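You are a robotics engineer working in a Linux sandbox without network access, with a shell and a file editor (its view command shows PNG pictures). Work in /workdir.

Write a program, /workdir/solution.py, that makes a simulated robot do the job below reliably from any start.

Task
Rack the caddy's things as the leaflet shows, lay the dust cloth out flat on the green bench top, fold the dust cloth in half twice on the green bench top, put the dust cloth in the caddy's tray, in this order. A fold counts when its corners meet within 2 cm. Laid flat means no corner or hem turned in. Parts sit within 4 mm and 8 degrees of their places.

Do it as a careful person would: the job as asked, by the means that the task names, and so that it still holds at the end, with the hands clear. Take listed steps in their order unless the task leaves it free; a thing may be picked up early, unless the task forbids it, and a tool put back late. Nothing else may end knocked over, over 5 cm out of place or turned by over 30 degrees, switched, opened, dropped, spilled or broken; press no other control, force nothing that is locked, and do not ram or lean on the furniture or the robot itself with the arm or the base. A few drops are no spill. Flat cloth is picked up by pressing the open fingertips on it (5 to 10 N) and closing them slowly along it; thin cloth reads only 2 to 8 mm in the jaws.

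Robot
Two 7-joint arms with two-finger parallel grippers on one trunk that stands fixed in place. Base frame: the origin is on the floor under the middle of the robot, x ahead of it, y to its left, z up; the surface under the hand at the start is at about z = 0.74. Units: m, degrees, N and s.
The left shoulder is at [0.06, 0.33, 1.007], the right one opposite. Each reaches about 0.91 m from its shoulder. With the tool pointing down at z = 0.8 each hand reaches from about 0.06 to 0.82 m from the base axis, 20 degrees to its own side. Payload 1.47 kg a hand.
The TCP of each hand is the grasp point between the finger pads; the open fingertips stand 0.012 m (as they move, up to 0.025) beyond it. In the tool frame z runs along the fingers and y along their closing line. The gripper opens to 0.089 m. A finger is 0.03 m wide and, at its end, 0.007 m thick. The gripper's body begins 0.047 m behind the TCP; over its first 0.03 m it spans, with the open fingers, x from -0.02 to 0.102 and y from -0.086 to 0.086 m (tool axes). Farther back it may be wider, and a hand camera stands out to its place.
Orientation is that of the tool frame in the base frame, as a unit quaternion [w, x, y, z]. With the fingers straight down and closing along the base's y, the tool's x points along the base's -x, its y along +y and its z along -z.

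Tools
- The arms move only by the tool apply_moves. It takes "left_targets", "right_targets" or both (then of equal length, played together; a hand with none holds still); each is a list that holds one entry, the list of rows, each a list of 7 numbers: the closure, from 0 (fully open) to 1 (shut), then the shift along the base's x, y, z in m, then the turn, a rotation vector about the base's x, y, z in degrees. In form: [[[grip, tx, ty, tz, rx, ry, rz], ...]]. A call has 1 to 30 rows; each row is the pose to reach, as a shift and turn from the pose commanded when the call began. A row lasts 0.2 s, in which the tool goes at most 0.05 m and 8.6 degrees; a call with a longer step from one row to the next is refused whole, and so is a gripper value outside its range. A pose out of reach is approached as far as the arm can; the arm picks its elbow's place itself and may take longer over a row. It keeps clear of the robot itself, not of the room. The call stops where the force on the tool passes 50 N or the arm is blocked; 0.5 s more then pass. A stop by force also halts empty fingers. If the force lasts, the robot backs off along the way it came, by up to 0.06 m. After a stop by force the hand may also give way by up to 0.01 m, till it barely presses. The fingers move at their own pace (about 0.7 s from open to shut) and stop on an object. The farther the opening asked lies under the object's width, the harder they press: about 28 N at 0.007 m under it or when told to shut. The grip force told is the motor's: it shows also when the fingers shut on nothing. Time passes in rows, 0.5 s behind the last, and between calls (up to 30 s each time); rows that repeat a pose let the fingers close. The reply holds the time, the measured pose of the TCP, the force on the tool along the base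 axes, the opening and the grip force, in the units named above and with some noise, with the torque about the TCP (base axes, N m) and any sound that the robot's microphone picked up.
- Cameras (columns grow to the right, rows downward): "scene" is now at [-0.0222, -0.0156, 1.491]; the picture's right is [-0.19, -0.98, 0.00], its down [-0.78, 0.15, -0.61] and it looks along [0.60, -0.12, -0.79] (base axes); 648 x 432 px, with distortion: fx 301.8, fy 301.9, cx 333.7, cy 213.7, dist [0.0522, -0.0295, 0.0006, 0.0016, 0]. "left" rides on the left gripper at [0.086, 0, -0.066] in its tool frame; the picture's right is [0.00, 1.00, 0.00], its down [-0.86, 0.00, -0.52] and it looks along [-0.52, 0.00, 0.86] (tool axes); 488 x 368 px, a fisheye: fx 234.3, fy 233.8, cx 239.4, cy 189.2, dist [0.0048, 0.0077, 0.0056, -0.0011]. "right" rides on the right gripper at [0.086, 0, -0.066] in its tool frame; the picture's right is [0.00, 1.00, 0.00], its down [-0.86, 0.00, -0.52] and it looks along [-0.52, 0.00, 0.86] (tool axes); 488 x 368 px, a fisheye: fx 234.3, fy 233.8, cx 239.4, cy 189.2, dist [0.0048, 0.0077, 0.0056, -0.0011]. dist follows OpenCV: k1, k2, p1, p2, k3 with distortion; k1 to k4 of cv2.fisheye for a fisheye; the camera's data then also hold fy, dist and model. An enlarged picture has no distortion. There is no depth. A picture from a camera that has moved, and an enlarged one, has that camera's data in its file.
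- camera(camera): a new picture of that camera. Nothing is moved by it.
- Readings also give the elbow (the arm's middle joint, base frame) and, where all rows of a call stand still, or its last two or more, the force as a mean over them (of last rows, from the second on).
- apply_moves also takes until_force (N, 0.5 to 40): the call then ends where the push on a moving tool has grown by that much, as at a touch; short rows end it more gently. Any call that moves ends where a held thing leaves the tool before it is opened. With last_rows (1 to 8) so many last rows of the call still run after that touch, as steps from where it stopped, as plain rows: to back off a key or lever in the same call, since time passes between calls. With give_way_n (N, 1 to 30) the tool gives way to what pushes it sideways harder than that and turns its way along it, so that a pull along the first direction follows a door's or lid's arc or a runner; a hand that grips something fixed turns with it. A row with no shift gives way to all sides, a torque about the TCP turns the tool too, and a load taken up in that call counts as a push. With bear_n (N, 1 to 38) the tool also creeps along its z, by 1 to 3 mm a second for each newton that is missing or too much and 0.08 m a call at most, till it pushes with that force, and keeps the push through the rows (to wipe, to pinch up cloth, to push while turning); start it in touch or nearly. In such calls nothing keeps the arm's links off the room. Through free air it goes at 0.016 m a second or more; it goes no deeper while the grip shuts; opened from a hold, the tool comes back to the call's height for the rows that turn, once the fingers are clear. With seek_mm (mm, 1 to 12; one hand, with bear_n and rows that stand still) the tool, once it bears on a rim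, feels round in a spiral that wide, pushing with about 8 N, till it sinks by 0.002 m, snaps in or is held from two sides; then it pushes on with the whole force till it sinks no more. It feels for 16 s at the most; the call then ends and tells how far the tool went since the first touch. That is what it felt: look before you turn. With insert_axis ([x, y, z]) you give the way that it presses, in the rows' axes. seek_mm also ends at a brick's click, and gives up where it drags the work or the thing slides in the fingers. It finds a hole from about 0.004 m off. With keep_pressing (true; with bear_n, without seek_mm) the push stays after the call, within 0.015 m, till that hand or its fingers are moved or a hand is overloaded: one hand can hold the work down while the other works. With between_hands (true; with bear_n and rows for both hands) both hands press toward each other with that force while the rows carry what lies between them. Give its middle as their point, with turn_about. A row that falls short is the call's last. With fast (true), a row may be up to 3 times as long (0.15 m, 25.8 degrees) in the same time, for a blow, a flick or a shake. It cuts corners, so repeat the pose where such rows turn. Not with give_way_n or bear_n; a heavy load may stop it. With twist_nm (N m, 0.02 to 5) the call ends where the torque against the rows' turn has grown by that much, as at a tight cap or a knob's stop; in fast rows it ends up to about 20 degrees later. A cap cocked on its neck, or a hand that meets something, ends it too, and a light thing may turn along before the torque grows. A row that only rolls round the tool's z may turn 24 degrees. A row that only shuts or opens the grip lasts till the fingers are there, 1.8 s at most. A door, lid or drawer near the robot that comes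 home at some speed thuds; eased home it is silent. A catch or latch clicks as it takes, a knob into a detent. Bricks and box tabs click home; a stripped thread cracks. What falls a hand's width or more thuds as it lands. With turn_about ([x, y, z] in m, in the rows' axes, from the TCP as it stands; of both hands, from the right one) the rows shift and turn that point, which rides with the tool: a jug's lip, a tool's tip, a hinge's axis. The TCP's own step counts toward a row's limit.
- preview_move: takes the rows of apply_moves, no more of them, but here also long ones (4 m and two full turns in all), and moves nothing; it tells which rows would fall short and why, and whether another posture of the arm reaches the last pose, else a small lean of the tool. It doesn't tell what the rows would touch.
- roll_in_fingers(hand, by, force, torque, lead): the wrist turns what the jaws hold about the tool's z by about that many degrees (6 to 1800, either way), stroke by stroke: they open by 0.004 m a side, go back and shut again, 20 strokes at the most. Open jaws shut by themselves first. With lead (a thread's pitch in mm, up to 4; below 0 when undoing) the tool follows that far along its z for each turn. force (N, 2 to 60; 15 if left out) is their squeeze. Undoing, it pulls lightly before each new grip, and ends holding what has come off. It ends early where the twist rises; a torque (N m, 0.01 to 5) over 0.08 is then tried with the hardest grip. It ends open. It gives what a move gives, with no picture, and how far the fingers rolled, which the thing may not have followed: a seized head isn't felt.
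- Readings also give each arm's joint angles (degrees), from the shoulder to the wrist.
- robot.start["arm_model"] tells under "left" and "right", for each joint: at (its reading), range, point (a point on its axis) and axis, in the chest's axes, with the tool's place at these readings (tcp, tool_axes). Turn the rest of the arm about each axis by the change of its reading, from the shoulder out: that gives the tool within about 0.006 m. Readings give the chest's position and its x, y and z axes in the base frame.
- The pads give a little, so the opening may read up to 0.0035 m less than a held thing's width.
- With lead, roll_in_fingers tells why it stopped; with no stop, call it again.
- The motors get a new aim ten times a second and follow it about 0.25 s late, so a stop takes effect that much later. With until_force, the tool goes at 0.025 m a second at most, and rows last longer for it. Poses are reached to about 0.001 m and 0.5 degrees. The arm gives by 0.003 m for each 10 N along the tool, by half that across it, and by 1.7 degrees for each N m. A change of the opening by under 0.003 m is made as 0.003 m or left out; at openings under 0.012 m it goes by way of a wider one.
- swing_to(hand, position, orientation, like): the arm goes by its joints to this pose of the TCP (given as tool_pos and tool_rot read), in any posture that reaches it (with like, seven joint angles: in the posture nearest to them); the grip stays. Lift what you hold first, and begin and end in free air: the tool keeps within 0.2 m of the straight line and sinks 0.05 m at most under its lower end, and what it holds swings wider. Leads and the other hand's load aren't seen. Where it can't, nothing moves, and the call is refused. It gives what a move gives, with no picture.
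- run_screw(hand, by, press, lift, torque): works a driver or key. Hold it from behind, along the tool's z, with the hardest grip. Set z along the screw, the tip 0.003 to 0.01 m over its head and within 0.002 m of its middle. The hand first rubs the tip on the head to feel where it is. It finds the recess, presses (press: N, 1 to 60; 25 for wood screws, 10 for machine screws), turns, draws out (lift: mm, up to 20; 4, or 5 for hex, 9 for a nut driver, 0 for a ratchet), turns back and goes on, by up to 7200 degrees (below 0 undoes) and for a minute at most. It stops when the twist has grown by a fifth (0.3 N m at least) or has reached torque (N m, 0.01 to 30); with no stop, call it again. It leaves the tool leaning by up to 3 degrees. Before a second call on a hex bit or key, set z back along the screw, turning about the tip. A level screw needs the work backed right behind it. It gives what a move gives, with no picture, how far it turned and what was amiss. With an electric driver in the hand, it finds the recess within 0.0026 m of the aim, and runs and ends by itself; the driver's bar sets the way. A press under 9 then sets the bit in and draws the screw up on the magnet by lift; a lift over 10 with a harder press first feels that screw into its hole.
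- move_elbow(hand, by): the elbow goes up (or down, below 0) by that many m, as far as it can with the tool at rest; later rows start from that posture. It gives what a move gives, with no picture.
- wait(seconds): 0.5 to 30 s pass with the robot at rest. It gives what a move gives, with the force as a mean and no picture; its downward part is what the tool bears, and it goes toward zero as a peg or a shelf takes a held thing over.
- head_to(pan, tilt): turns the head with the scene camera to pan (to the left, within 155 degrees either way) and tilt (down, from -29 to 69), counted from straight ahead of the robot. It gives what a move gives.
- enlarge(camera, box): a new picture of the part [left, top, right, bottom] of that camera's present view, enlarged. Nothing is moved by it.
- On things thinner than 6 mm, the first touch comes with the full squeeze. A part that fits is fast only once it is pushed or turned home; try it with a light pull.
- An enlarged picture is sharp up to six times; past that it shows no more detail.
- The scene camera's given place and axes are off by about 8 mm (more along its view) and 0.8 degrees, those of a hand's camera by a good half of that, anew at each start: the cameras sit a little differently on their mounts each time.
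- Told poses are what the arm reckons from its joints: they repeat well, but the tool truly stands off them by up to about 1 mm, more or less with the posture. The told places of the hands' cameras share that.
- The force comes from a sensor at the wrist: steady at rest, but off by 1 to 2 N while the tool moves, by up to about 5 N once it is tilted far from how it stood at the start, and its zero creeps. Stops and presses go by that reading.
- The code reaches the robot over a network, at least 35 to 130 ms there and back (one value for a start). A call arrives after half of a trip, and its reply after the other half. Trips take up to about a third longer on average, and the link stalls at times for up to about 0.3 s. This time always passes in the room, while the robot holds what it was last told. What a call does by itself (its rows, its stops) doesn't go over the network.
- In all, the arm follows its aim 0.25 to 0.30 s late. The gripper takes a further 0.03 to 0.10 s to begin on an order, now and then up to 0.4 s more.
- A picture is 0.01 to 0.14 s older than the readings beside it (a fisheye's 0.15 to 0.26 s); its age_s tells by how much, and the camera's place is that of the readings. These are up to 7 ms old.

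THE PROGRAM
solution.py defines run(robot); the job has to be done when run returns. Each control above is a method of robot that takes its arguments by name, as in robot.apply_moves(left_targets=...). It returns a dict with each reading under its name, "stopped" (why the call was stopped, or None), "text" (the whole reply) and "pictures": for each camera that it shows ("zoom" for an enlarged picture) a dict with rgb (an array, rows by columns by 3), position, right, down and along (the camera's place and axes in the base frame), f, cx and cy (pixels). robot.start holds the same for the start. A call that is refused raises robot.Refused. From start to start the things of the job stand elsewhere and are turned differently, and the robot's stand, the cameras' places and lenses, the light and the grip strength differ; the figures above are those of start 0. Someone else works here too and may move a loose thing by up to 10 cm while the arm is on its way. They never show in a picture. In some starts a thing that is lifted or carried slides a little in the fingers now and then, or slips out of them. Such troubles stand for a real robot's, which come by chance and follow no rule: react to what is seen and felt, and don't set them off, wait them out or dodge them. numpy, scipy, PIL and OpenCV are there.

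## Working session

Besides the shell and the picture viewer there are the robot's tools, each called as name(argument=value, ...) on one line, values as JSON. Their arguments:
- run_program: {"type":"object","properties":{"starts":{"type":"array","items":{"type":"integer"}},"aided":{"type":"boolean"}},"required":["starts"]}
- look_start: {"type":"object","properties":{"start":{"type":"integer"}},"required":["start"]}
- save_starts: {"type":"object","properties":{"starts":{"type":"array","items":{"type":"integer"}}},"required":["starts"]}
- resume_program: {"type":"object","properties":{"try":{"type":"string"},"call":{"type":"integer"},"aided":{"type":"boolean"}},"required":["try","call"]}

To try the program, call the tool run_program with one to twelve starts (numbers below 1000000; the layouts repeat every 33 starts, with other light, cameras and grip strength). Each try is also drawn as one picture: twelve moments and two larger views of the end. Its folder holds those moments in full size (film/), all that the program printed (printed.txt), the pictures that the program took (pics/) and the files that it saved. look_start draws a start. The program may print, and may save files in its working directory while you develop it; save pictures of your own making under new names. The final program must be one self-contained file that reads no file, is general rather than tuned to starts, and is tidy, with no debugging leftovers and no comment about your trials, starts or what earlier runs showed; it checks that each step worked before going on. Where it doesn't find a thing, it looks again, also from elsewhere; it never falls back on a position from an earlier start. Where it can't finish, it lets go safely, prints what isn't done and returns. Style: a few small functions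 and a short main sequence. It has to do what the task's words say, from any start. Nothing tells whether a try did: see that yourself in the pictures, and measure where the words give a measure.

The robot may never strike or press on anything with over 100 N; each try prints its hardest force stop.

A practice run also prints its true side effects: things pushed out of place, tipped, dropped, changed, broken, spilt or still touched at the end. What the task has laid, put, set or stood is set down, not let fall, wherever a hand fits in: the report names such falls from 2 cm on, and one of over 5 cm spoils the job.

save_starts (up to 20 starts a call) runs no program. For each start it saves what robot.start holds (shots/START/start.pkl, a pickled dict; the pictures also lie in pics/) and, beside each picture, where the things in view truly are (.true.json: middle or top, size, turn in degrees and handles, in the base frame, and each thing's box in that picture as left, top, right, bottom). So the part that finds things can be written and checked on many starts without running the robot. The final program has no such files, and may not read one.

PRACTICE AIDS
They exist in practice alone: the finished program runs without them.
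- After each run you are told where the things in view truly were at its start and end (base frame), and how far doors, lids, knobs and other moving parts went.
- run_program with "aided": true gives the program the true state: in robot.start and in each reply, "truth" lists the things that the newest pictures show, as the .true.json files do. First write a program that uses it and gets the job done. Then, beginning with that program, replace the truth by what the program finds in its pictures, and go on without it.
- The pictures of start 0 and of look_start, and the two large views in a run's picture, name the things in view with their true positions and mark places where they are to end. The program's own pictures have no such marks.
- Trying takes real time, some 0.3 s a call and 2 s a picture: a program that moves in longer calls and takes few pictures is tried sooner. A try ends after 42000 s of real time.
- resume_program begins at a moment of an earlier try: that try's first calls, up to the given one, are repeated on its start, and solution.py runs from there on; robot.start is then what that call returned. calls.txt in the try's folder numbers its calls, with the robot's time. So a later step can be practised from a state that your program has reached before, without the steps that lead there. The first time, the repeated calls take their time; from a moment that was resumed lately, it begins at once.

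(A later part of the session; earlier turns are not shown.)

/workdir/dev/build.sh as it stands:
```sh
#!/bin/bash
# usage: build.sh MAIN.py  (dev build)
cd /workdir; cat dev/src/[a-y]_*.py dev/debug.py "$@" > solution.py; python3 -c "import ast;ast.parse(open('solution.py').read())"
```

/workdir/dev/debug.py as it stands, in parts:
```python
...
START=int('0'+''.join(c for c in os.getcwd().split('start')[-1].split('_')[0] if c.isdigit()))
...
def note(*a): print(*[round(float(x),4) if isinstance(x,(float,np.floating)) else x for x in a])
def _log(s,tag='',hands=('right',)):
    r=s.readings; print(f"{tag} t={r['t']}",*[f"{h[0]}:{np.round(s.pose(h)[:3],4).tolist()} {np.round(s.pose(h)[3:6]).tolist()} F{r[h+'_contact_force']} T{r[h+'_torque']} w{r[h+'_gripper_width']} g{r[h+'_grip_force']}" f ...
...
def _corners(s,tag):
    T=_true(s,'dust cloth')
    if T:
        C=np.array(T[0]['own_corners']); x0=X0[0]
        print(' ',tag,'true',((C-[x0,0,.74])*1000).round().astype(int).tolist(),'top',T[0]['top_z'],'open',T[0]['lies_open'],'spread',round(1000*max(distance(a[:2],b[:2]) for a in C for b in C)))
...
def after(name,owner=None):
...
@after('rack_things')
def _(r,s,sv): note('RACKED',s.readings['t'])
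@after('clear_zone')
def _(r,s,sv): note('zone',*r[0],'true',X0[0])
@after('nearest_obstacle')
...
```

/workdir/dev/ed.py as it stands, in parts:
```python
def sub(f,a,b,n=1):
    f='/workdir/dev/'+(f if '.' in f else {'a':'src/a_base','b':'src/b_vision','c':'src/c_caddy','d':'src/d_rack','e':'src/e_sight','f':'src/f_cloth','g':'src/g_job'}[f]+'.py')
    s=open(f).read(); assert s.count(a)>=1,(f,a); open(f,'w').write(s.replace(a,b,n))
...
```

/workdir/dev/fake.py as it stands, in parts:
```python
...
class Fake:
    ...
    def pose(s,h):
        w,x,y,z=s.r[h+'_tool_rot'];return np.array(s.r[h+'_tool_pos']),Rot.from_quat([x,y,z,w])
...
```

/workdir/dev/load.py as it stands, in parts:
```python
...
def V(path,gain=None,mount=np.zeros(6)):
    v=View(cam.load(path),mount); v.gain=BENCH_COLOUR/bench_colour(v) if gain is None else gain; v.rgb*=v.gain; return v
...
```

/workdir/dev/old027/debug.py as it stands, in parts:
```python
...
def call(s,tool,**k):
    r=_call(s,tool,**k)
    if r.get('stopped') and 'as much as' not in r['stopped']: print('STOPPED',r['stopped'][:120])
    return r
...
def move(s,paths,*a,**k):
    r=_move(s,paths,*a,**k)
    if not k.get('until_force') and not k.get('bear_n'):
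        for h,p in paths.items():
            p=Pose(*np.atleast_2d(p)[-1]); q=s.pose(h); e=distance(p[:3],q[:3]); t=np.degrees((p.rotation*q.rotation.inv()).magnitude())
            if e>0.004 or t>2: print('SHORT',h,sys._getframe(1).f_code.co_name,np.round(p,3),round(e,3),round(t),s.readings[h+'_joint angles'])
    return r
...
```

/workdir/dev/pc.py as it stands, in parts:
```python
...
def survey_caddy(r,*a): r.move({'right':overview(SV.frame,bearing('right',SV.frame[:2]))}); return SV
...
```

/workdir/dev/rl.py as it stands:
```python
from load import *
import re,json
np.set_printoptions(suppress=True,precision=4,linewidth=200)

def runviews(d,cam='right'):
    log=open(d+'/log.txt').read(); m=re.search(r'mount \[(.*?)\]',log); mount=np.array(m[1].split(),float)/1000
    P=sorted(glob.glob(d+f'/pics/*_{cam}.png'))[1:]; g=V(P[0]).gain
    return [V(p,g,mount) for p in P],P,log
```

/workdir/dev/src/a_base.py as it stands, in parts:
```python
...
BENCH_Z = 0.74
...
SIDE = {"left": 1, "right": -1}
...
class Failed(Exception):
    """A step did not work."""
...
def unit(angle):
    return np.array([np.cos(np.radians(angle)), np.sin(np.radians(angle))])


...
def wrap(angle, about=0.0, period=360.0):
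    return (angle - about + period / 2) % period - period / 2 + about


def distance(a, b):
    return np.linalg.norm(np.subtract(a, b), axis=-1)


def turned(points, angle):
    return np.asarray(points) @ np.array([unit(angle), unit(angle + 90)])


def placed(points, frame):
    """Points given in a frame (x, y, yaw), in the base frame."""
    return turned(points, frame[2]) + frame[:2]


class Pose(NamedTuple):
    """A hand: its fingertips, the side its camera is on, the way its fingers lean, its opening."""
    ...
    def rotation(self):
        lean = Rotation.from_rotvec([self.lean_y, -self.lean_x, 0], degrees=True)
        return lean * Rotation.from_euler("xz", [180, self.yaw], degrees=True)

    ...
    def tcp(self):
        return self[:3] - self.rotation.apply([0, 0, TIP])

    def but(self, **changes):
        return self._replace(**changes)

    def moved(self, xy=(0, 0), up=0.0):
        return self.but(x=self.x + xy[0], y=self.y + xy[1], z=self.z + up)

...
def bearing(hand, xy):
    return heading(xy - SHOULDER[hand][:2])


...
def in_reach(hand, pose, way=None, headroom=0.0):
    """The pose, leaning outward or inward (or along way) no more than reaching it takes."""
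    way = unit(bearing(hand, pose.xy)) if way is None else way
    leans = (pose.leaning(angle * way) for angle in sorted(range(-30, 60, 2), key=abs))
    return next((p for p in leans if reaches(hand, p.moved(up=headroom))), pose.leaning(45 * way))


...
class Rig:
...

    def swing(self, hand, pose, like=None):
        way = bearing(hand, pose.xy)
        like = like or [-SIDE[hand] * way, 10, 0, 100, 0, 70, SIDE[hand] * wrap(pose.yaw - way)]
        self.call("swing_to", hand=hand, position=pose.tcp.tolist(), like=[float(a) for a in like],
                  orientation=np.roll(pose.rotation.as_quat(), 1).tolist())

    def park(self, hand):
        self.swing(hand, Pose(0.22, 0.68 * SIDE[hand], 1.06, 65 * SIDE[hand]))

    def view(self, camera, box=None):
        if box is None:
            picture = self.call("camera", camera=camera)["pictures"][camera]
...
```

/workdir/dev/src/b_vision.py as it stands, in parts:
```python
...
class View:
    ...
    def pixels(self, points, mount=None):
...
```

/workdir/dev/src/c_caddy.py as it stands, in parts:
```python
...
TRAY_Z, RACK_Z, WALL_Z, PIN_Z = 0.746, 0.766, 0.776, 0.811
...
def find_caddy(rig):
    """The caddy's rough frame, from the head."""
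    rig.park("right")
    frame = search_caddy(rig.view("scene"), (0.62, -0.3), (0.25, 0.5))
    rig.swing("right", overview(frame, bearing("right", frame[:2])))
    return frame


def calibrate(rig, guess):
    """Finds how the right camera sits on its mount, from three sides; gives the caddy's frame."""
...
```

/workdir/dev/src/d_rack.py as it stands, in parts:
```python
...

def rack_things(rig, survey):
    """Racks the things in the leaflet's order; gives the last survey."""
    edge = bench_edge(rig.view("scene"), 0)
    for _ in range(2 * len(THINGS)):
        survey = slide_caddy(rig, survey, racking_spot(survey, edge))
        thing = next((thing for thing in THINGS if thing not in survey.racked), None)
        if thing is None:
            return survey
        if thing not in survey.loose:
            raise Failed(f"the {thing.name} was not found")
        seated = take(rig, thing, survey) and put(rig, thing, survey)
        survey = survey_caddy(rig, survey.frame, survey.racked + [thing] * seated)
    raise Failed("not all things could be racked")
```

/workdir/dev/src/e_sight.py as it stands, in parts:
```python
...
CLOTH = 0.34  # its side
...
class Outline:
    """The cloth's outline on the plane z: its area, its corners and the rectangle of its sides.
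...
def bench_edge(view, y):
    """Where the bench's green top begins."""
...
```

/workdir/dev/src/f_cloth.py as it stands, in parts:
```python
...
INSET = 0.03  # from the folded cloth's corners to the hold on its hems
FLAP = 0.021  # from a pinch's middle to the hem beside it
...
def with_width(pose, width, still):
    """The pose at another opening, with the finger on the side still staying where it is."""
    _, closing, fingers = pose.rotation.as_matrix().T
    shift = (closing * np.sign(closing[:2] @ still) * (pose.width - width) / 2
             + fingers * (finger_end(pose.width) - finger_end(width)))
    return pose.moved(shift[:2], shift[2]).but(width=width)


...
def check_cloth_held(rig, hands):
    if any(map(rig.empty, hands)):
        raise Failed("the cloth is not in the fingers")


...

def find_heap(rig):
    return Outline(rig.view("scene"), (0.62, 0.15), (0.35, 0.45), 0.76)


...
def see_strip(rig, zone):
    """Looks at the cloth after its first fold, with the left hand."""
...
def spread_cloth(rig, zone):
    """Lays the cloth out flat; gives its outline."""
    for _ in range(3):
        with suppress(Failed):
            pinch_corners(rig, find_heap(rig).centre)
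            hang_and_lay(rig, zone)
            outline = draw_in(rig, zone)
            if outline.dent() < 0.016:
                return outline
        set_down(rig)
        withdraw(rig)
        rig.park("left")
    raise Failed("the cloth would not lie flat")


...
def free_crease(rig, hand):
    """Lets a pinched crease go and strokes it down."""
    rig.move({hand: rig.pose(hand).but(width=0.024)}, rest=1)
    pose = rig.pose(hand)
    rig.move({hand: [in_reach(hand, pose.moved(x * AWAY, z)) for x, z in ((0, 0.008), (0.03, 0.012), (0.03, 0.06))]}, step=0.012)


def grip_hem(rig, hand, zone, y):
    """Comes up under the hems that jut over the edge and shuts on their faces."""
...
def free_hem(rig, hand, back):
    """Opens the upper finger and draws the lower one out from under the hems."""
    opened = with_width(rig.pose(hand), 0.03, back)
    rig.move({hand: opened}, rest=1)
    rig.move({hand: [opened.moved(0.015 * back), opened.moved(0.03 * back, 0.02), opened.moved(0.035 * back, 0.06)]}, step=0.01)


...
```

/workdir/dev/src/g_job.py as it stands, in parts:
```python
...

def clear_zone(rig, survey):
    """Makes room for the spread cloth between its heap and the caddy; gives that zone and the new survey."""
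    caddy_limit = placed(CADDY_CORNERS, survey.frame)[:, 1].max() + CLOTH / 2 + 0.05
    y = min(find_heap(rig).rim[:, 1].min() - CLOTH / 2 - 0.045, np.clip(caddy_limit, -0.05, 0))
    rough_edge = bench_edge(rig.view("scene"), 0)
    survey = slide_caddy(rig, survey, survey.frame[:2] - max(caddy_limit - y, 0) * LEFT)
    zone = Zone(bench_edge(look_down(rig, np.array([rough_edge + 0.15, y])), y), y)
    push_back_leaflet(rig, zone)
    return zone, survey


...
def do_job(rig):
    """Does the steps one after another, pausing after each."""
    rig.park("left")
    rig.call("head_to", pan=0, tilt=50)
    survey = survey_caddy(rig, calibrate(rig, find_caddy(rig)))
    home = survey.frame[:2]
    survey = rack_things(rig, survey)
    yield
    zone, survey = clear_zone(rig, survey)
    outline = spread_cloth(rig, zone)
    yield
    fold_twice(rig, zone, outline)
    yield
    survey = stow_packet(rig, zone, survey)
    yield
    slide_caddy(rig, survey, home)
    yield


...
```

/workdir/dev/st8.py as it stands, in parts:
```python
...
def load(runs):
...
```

View /tmp/a.png

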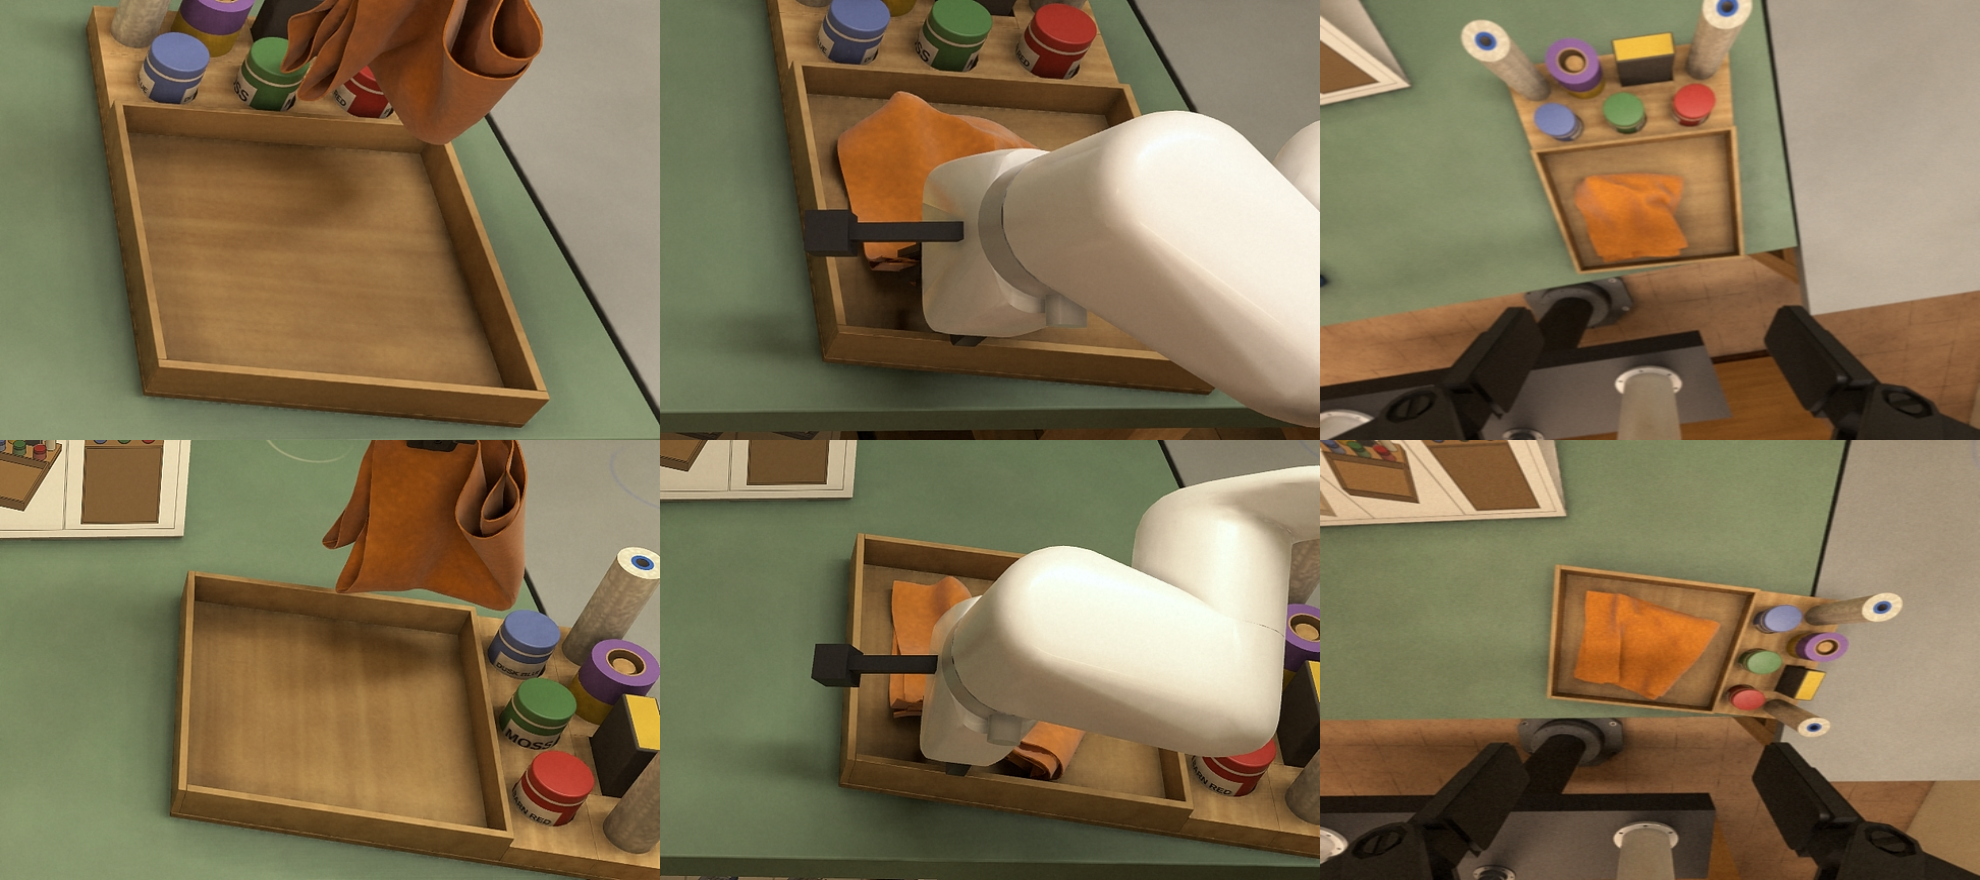

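```bash
cd /workdir/dev; cat ed.py; cat load.py | head -40; cat > l.py <<'E'
from ed import *
sub('f','''def find_heap(rig):
    return Outline(rig.view("scene"), (0.62, 0.15), (0.35, 0.45), 0.76)''','''def find_heap(rig, edge):
    return Outline(rig.view("scene"), (edge + 0.26, 0.2), (0.25, 0.45), 0.76)''')
sub('f','find_heap(rig).centre','find_heap(rig, zone.edge).centre')
sub('g','def clear_zone(rig, survey):','def clear_zone(rig, survey, edge):')
sub('g','find_heap(rig).rim','find_heap(rig, edge).rim')
sub('g','''    rough_edge = bench_edge(rig.view("scene"), 0)
''','')
sub('g','rough_edge + 0.15','edge + 0.15')
sub('g','''    survey = survey_caddy(rig, calibrate(rig, find_caddy(rig)))
    home = survey.frame[:2]
    survey = rack_things(rig, survey)
''','''    survey = survey_caddy(rig, calibrate(rig, find_caddy(rig)))
    home, edge = survey.frame[:2], bench_edge(rig.view("scene"), 0)
    survey = rack_things(rig, survey, edge)
''')
sub('g','clear_zone(rig, survey)\n','clear_zone(rig, survey, edge)\n')
sub('d','def rack_things(rig, survey):','def rack_things(rig, survey, edge):')
sub('d','''    edge = bench_edge(rig.view("scene"), 0)
''','')
sub('a','''    def swing(self, hand, pose, like=None):
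        way = bearing(hand, pose.xy)
        like = like or [-SIDE[hand] * way, 10, 0, 100, 0, 70, SIDE[hand] * wrap(pose.yaw - way)]
        self.call("swing_to", hand=hand, position=pose.tcp.tolist(), like=[float(a) for a in like],
                  orientation=np.roll(pose.rotation.as_quat(), 1).tolist())
''','''    def swing(self, hand, pose, like=None):
        """Goes to the pose by the joints; where the arm finds no way, from higher up and farther out."""
        way = bearing(hand, pose.xy)
        like = like or [-SIDE[hand] * way, 10, 0, 100, 0, 70, SIDE[hand] * wrap(pose.yaw - way)]
        for _ in range(4):
            with suppress(Failed):
                return self.call("swing_to", hand=hand, position=pose.tcp.tolist(), like=[float(a) for a in like],
                                 orientation=np.roll(pose.rotation.as_quat(), 1).tolist())
            self.move({hand: in_reach(hand, self.pose(hand).moved((0, 0.03 * SIDE[hand]), 0.04))})
        raise Failed(f"the {hand} arm found no way")
''')
sub('debug.py',"def _(r,s,sv): note('RACKED'","def _(r,s,sv,e): note('RACKED'")
sub('debug.py',"def _(r,s,sv): note('zone'","def _(r,s,sv,e): note('zone'")
E
./py l.py
cat > l.py <<'E'
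from rl import *
import pickle,warnings
n=0;E=[]
for d in sorted(glob.glob('/workdir/runs/02[3-8]_start*'))+sorted(glob.glob('/workdir/runs/01[6-9]_start*')):
    P=sorted(glob.glob(d+'/pics/*_scene.png'))
    s=int(d.split('start')[1])%33
    T=json.load(open(glob.glob(f'/workdir/shots/{s}/pics/*scene.true.json')[0])); T=T if isinstance(T,list) else T['things']
    c=[t for t in T if t['name']=='dust cloth'][0]; x0=[t for t in T if t['name']=='green bench top'][0]['top'][0]-.32
    if len(P)<3: continue
    v=V(P[2])
    try:
        e=bench_edge(v,0); o=Outline(v,(e+.26,.2),(.25,.45),.76); m=np.array(c['own_corners'])[:,:2].mean(0)
        E.append(np.r_[e-x0,o.centre-m,o.area/CLOTH**2,m[0]-x0,m[1]])
        if distance(o.centre,m)>.035 or abs(e-x0)>.03: print(d[14:],P[2][-13:],E[-1])
    except Failed as f: print(d[14:],f)
E=np.array(E); print(len(E),E.mean(0),E.min(0),E.max(0))
E
./py l.py
```

```text
def sub(f,a,b,n=1):
    f='/workdir/dev/'+(f if '.' in f else {'a':'src/a_base','b':'src/b_vision','c':'src/c_caddy','d':'src/d_rack','e':'src/e_sight','f':'src/f_cloth','g':'src/g_job'}[f]+'.py')
    s=open(f).read(); assert s.count(a)>=1,(f,a); open(f,'w').write(s.replace(a,b,n))
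def func(f,name,new):
    import re
    f='/workdir/dev/src/'+{'a':'a_base','b':'b_vision','c':'c_caddy','d':'d_rack','e':'e_sight','f':'f_cloth','g':'g_job'}[f]+'.py'
    s=open(f).read(); m=re.search(r'^def '+name+r'\(.*?(?=^\n\n|\Z)',s,re.S|re.M); assert m,name
    open(f,'w').write(s[:m.start()]+new.lstrip('\n')+s[m.end():])
import sys,glob; sys.path.insert(0,'/workdir/dev')
import cam; from cam import truth,tile,save
exec(''.join(open(f).read() for f in sorted(glob.glob('/workdir/dev/src/[a-y]_*.py'))))
def V(path,gain=None,mount=np.zeros(6)):
    v=View(cam.load(path),mount); v.gain=BENCH_COLOUR/bench_colour(v) if gain is None else gain; v.rgb*=v.gain; return v
SCORES=[]; note=lambda *a:None
023_start52 019_scene.png [-0.03   -0.0362 -0.015   0.3137  0.158   0.3232]
023_start59 018_scene.png [-0.01   -0.009  -0.043   0.3247  0.2385  0.3128]
024_start59 019_scene.png [-0.01   -0.0091 -0.043   0.3244  0.2385  0.3128]
025_start59 017_scene.png [-0.011  -0.0086 -0.0425  0.3249  0.2385  0.3128]
027_start69 018_scene.png [-0.026  -0.0298 -0.0248  0.3174  0.1838  0.359 ]
027_start70 017_scene.png [-0.01   -0.0062 -0.0356  0.3352  0.2028  0.276 ]
028_start51 017_scene.png [-0.029  -0.0351 -0.0013  0.3169  0.189   0.2838]
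028_start70 017_scene.png [-0.01   -0.0061 -0.0356  0.3351  0.2028  0.276 ]
016_start51 009_scene.png [-0.029  -0.0357 -0.0008  0.3163  0.189   0.2838]
016_start59 131_scene.png [-0.01   -0.0087 -0.0427  0.3258  0.2385  0.3128]
017_start110 100_scene.png [-0.023  -0.0276 -0.0218  0.315   0.265   0.219 ]
017_start99 089_scene.png [-0.031  -0.0409  0.0015  0.3242  0.2025  0.2002]
019_start52 017_scene.png [-0.031  -0.0356 -0.0153  0.3152  0.158   0.3232]
99 [-0.0124 -0.0127 -0.0101  0.3309  0.2097  0.2918] [-0.031  -0.0409 -0.043   0.3096  0.1548  0.1305] [0.004  0.013  0.0182 0.3538 0.3042 0.425 ]
```

```bash
cd /workdir/dev; cat kcheck.py | head -50; cat pc.py; cat > m_all.py <<'E'

STARTS=[58,79,84,21,60,63,64,71,73,74,75,76]
K=STARTS.index(START) if START in STARTS else int(os.environ.get('K',0))
ARCH,REL=K%2,K//2%2
VARIANT=f'{"AB"[ARCH]}{REL}'
def peek(s,xy,r,z=0.76):
    if not hasattr(s,'head'): s.head=s.view('scene')
    X=np.r_[xy,z]; u,v=s.head.pixels(X); k=302*r/distance(X,s.head.position)
    s.call('enlarge',camera='scene',box=[int(max(0,u-1.5*k)),int(max(0,v-k)),int(min(648,u+1.5*k)),int(min(432,v+k))]); _corners(s,'peek')

def fold_again(rig, zone, strip):
    way = strip[2]
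    see_strip(rig, zone)
    grip_hem(rig, "left", zone, placed((0, FLAP - CLOTH / 2), strip)[1])
    near, far = rig.pose("left"), rig.pose("right").but(lean_x=0, lean_y=0)

    def mirrored(xy, spring):
        return placed(turned(xy - strip[:2], -way) * (1, -1) + spring, strip)

    near_goal = Pose(*mirrored(near.xy, (0.006, 0.001)), BENCH_Z + 0.016, 270 + 2 * way, *min(near.lean_x, 38) * unit(2 * way), 0)
    far_goal = Pose(*mirrored(far.xy, (0, -0.006)), BENCH_Z + 0.016, far.yaw - 180, width=0)

    def between(start, goal, share, z, turn):
        pose = Pose(*np.add(start, share * np.subtract(goal, start)))
        return pose.but(z=BENCH_Z + z, yaw=start.yaw + turn * (goal.yaw - start.yaw))

    arch = ((0.02, 0.025, 0.08), (0.1, 0.06, 0.3), (0.25, 0.1, 0.45)) + (
        ((0.5, 0.12, 0.5), (0.75, 0.088, 0.58), (0.9, 0.048, 0.75), (0.97, 0.024, 0.95), (1, 0.016, 1)),
        ((0.5, 0.115, 0.5), (0.6, 0.11, 0.7), (0.75, 0.09, 0.9), (0.9, 0.05, 1), (0.97, 0.026, 1), (1, 0.016, 1)))[ARCH]
    for part in (arch[:4], arch[4:]):
        rig.move({"left": [between(near, near_goal, *key) for key in part],
                  "right": [in_reach("right", between(far, far_goal, *key).moved(-0.012 * np.sin(np.pi * key[2]) * unit(way), -0.015 * np.sin(np.pi * key[2]) * (key[0] >= .25))) for key in part]}, step=0.02, roll=True)
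    peek(rig,(zone.edge+.08,zone.y+.07),.13)
    check_cloth_held(rig, SIDE)
    free_crease(rig, "right")
    free_hem(rig, "left", -unit(way))

@after('fold_twice')
def _(r,s,z,o):
    u,v=s.view('right').pixels(np.r_[r.centre,.745]); s.call('enlarge',camera='right',box=[int(u-75),int(v-70),int(u+75),int(v+70)])
@after('stow_packet')
def _(r,s,z,sv):
    u,v=s.view('right').pixels(np.r_[r.frame[:2],.745]); s.call('enlarge',camera='right',box=[int(u-85),int(v-80),int(u+85),int(v+80)])

_lay=lay_packet
def lay_packet(rig, caddy):
    if not REL: return _lay(rig,caddy)
    yaw = min(wrap(caddy[2] + np.array([0, 90, 180]), bearing("right", caddy[:2])), key=lambda yaw: abs(yaw - bearing("right", caddy[:2]) + 25))

    def pose(x, y, z, lean):
        return in_reach("right", Pose(*placed((x, y + CLOTH / 4 - INSET), np.r_[caddy[:2], yaw]), TRAY_Z + z, yaw + 90, *lean * unit(yaw), 0))

    rig.move({"right": [pose(0.05, -0.06, 0.345, 15), pose(0.075, -0.065, 0.22, 15)]}, step=0.025, rest=1)
    way = ((0.075, -0.065, 0.175, 15), (0.045, -0.052, 0.15, 17), (-0.005, -0.025, 0.1, 20), (-0.035, 0.002, 0.05, 20), (-0.05, 0.004, 0.028, 16), (-0.058, -0.004, 0.016, 12))
    rig.move({"right": [pose(*key) for key in way]}, step=0.015)
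    rig.move({"right": pose(-0.058, -0.004, 0.004, 12)}, step=0.004, until_force=2)
    _log(rig,'laid')
    check_cloth_held(rig, ["right"])
    opened = with_width(rig.pose("right"), 0.03, unit(yaw))
    rig.move({"right": opened}, rest=2)
    rig.move({"right": [opened.moved(-0.004 * unit(yaw), 0.015), *(in_reach("right", opened.moved(-0.012 * unit(yaw), z)) for z in (0.06, 0.16))]}, step=0.01)
E
./build.sh dev/m_all.py; for k in 0 3; do seq 0 32 | K=$k xargs -P8 -n1 ./py kcheck.py /workdir/dev/pc.py 2>&1| grep -v "bad 0\|PRESS\|call 7 \|push_back\|VARIANT" | cut -c1-150 | sort | head -20; done
```

```text
"""Kinematic check of solution.py with perception stubbed by the given patch file."""
import sys,os; sys.path.insert(0,'/workdir/dev')
from fake import *
for i in map(int,sys.argv[2:]):
    os.makedirs(f'/tmp/f/start{i}',exist_ok=True);os.chdir(f'/tmp/f/start{i}');ns={};exec(open('/workdir/solution.py').read(),ns);f=Fake(i);ns['F']=f;exec(open(sys.argv[1]).read(),ns);ns['run'](f);print(i,'t',round(f.r['t']),'calls',f.calls,'bad',f.bad)
import types
note=lambda *a:None; Rig.log=lambda *a:None; Rig.view=lambda *a:None; Rig.audit=lambda *a:None; Rig.seen=lambda *a:None; Rig.peek=lambda *a:None; _corners=lambda *a:None; _tray=lambda *a:None
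_seen=lambda *a:None; _log=lambda *a:None; Rig.gap=lambda *a:0.003; Rig.holds=lambda *a:True
T=[t for t in F.r['truth'] if t['name']=="caddy's tray"][0]; fr=np.r_[T['top'][:2],T['yaw']]
CL=[t for t in F.r['truth'] if t['name']=="dust cloth"][0]; HC=np.array(CL['own_corners'])[:,:2]; x0=[t for t in F.r['truth'] if t['name']=="green bench top"][0]['top'][0]-.32
SV=types.SimpleNamespace(frame=fr,racked=[],loose={i:placed(p,fr) for i,p in enumerate([(.073,.073),(-.073,.073),(.073,-.073),(-.073,-.073)])})
find_caddy=lambda r:(r.swing('right',overview(fr,bearing('right',fr[:2]))),fr)[1]; calibrate=lambda r,f:f; bench_edge=lambda *a:x0; rack_things=lambda r,s:slide_caddy(r,s,racking_spot(s,x0)); Rig.holds_any=lambda *a:True
def survey_caddy(r,*a): r.move({'right':overview(SV.frame,bearing('right',SV.frame[:2]))}); return SV
def slide_caddy(r,s,g): SV.frame=np.r_[g,fr[2]]; return SV
NO=[0]
def nearest_obstacle(v,z):
    NO[0]+=1; Z[0]=z; return np.array([x0+(.33 if NO[0]==1 else .4),z.y+.1])
N=[0]; Z=[0]
def init(s,v,c,half,z,yaw=0):
    k=N[0]; N[0]+=1; s.area=.1
    if k<3: s.centre=HC.mean(0); s.yaw=heading(HC[0]-HC[1]); s.size=np.array([.2,.2]); s.rim=HC; return
    cx,cy,a,b,t=[(.1,0,.32,.34,0),(.176,0,.34,.34,0),(.08,0,.17,.34,0),(.085,.095,.17,.17,-6),(.085,.095,.17,.17,-6),(.052,.095,.17,.17,0)][min(k-3,5)]
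    s.centre=np.array([x0+cx,Z[0].y+cy]); s.yaw=t; s.size=np.array([a,b]); s.rim=s.centre+turned(s.size/2*np.array([(1,1),(1,-1),(-1,-1),(-1,1)]),t)
Outline.__init__=init; Outline.near_side=lambda s,y:s.centre[0]-.08
_mv=Rig.move
def mv(s,p,*a,**k):
    b=F.bad; F.bad=min(F.bad,0); r=_mv(s,p,*a,**k)
    if F.bad: print('   in',sys._getframe(1).f_code.co_name,sys._getframe(2).f_code.co_name,F.bad)
    F.bad+=b; return r or 'until_force' in k
Rig.move=mv
_pr=pressing
def pressing(*a):
    p=_pr(*a)
    if abs(p.yaw-a[3])>1 or np.hypot(p.lean_x,p.lean_y)>40: print('PRESS',START,a[0],round(p.yaw-a[3]),round(np.hypot(p.lean_x,p.lean_y)))
    return p
Stopped, because <lambda>() takes 2 positional arguments but 3 were given. Not done: rack the things, lay the cloth flat, fold it twice, put it in the
Stopped, because <lambda>() takes 2 positional arguments but 3 were given. Not done: rack the things, lay the cloth flat, fold it twice, put it in the
Stopped, because <lambda>() takes 2 positional arguments but 3 were given. Not done: rack the things, lay the cloth flat, fold it twice, put it in the
Stopped, because <lambda>() takes 2 positional arguments but 3 were given. Not done: rack the things, lay the cloth flat, fold it twice, put it in the
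Stopped, because <lambda>() takes 2 positional arguments but 3 were given. Not done: rack the things, lay the cloth flat, fold it twice, put it in the
Stopped, because <lambda>() takes 2 positional arguments but 3 were given. Not done: rack the things, lay the cloth flat, fold it twice, put it in the
Stopped, because <lambda>() takes 2 positional arguments but 3 were given. Not done: rack the things, lay the cloth flat, fold it twice, put it in the
Stopped, because <lambda>() takes 2 positional arguments but 3 were given. Not done: rack the things, lay the cloth flat, fold it twice, put it in the
Stopped, because <lambda>() takes 2 positional arguments but 3 were given. Not done: rack the things, lay the cloth flat, fold it twice, put it in the
Stopped, because <lambda>() takes 2 positional arguments but 3 were given. Not done: rack the things, lay the cloth flat, fold it twice, put it in the
Stopped, because <lambda>() takes 2 positional arguments but 3 were given. Not done: rack the things, lay the cloth flat, fold it twice, put it in the
Stopped, because <lambda>() takes 2 positional arguments but 3 were given. Not done: rack the things, lay the cloth flat, fold it twice, put it in the
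Stopped, because <lambda>() takes 2 positional arguments but 3 were given. Not done: rack the things, lay the cloth flat, fold it twice, put it in the
Stopped, because <lambda>() takes 2 positional arguments but 3 were given. Not done: rack the things, lay the cloth flat, fold it twice, put it in the
Stopped, because <lambda>() takes 2 positional arguments but 3 were given. Not done: rack the things, lay the cloth flat, fold it twice, put it in the
Stopped, because <lambda>() takes 2 positional arguments but 3 were given. Not done: rack the things, lay the cloth flat, fold it twice, put it in the
Stopped, because <lambda>() takes 2 positional arguments but 3 were given. Not done: rack the things, lay the cloth flat, fold it twice, put it in the
Stopped, because <lambda>() takes 2 positional arguments but 3 were given. Not done: rack the things, lay the cloth flat, fold it twice, put it in the
Stopped, because <lambda>() takes 2 positional arguments but 3 were given. Not done: rack the things, lay the cloth flat, fold it twice, put it in the
Stopped, because <lambda>() takes 2 positional arguments but 3 were given. Not done: rack the things, lay the cloth flat, fold it twice, put it in the
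Stopped, because <lambda>() takes 2 positional arguments but 3 were given. Not done: rack the things, lay the cloth flat, fold it twice, put it in the
Stopped, because <lambda>() takes 2 positional arguments but 3 were given. Not done: rack the things, lay the cloth flat, fold it twice, put it in the
Stopped, because <lambda>() takes 2 positional arguments but 3 were given. Not done: rack the things, lay the cloth flat, fold it twice, put it in the
Stopped, because <lambda>() takes 2 positional arguments but 3 were given. Not done: rack the things, lay the cloth flat, fold it twice, put it in the
Stopped, because <lambda>() takes 2 positional arguments but 3 were given. Not done: rack the things, lay the cloth flat, fold it twice, put it in the
Stopped, because <lambda>() takes 2 positional arguments but 3 were given. Not done: rack the things, lay the cloth flat, fold it twice, put it in the
Stopped, because <lambda>() takes 2 positional arguments but 3 were given. Not done: rack the things, lay the cloth flat, fold it twice, put it in the
Stopped, because <lambda>() takes 2 positional arguments but 3 were given. Not done: rack the things, lay the cloth flat, fold it twice, put it in the
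Stopped, because <lambda>() takes 2 positional arguments but 3 were given. Not done: rack the things, lay the cloth flat, fold it twice, put it in the
Stopped, because <lambda>() takes 2 positional arguments but 3 were given. Not done: rack the things, lay the cloth flat, fold it twice, put it in the
Stopped, because <lambda>() takes 2 positional arguments but 3 were given. Not done: rack the things, lay the cloth flat, fold it twice, put it in the
Stopped, because <lambda>() takes 2 positional arguments but 3 were given. Not done: rack the things, lay the cloth flat, fold it twice, put it in the
Stopped, because <lambda>() takes 2 positional arguments but 3 were given. Not done: rack the things, lay the cloth flat, fold it twice, put it in the
Stopped, because <lambda>() takes 2 positional arguments but 3 were given. Not done: rack the things, lay the cloth flat, fold it twice, put it in the
Stopped, because <lambda>() takes 2 positional arguments but 3 were given. Not done: rack the things, lay the cloth flat, fold it twice, put it in the
Stopped, because <lambda>() takes 2 positional arguments but 3 were given. Not done: rack the things, lay the cloth flat, fold it twice, put it in the
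Stopped, because <lambda>() takes 2 positional arguments but 3 were given. Not done: rack the things, lay the cloth flat, fold it twice, put it in the
Stopped, because <lambda>() takes 2 positional arguments but 3 were given. Not done: rack the things, lay the cloth flat, fold it twice, put it in the
Stopped, because <lambda>() takes 2 positional arguments but 3 were given. Not done: rack the things, lay the cloth flat, fold it twice, put it in the
Stopped, because <lambda>() takes 2 positional arguments but 3 were given. Not done: rack the things, lay the cloth flat, fold it twice, put it in the
```

```bash
cd /workdir/dev; sed -i 's/rack_things=lambda r,s:/rack_things=lambda r,s,e:/; s/^_seen=lambda/peek=closeup=lambda *a:None; _seen=lambda/' pc.py
cat > l.py <<'E'
from ed import *
s=open('m_all.py').read(); a=s.index("@after('fold_twice')"); b=s.index('_lay=lay_packet')
open('m_all.py','w').write(s[:a]+s[b:])
a=s.index('def peek'); b=s.index('def fold_again'); pk=s[a:b]
sub('m_all.py',pk,'')
open('debug.py','a').write(pk+'''def closeup(s,xy,r):
    u,v=s.view('right').pixels(np.r_[xy,.745]); u=np.clip(u,r,488-r); v=np.clip(v,r,368-r)
    with suppress(Failed): s.call('enlarge',camera='right',box=[int(u-r),int(v-r),int(u+r),int(v+r)])
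@after('fold_twice')
def _(r,s,z,o): closeup(s,r.centre,70)
@after('stow_packet')
def _(r,s,z,sv): closeup(s,r.frame[:2],80)
''')
E
./py l.py; cat > kc.sh <<'E'
#!/bin/bash
cd /workdir/dev; seq 0 32 | xargs -P8 -n1 ./py kcheck.py /workdir/dev/pc.py 2>&1| grep -v "bad 0\|PRESS\|call 7 \|push_back\|VARIANT\|^[A-Z0-9]*$\|^zone\|^foot\|^nudged\|^taut\|^strip\|^RACKED" | cut -c1-110 | sed 's/call [0-9]*//; s/[0-9]* t [0-9]* calls.*/-/' | sort | uniq -c | sort -rn | head -${1:-12}
E
chmod +x kc.sh; ./build.sh dev/m_all.py; for k in 0 3; do K=$k ./kc.sh; echo; done
```

```text
      4 -
      1 UNREACHABLE  left [0.266 0.113 0.798] 0.009 [  8. -27.  52. 179. -15.  -3. -28.]
      1 ARMS CLOSE  0.13 ['grip_hem', 'swing', 'swing_to']
      1 ARMS CLOSE  0.129 ['grip_hem', 'swing', 'swing_to']
      1 ARMS CLOSE  0.122 ['grip_hem', 'swing', 'swing_to']
      1 ARMS CLOSE  0.122 ['fold_twice', 'fold_again', 'grip_hem']
      1    in free_hem fold_again 7

      4 -
      1 UNREACHABLE  left [0.266 0.113 0.798] 0.005 [  7. -27.  50. 179. -22.  -3. -24.]
      1 ARMS CLOSE  0.13 ['grip_hem', 'swing', 'swing_to']
      1 ARMS CLOSE  0.129 ['grip_hem', 'swing', 'swing_to']
      1 ARMS CLOSE  0.122 ['grip_hem', 'swing', 'swing_to']
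      1 ARMS CLOSE  0.122 ['fold_twice', 'fold_again', 'grip_hem']
      1    in free_hem fold_again 7
```

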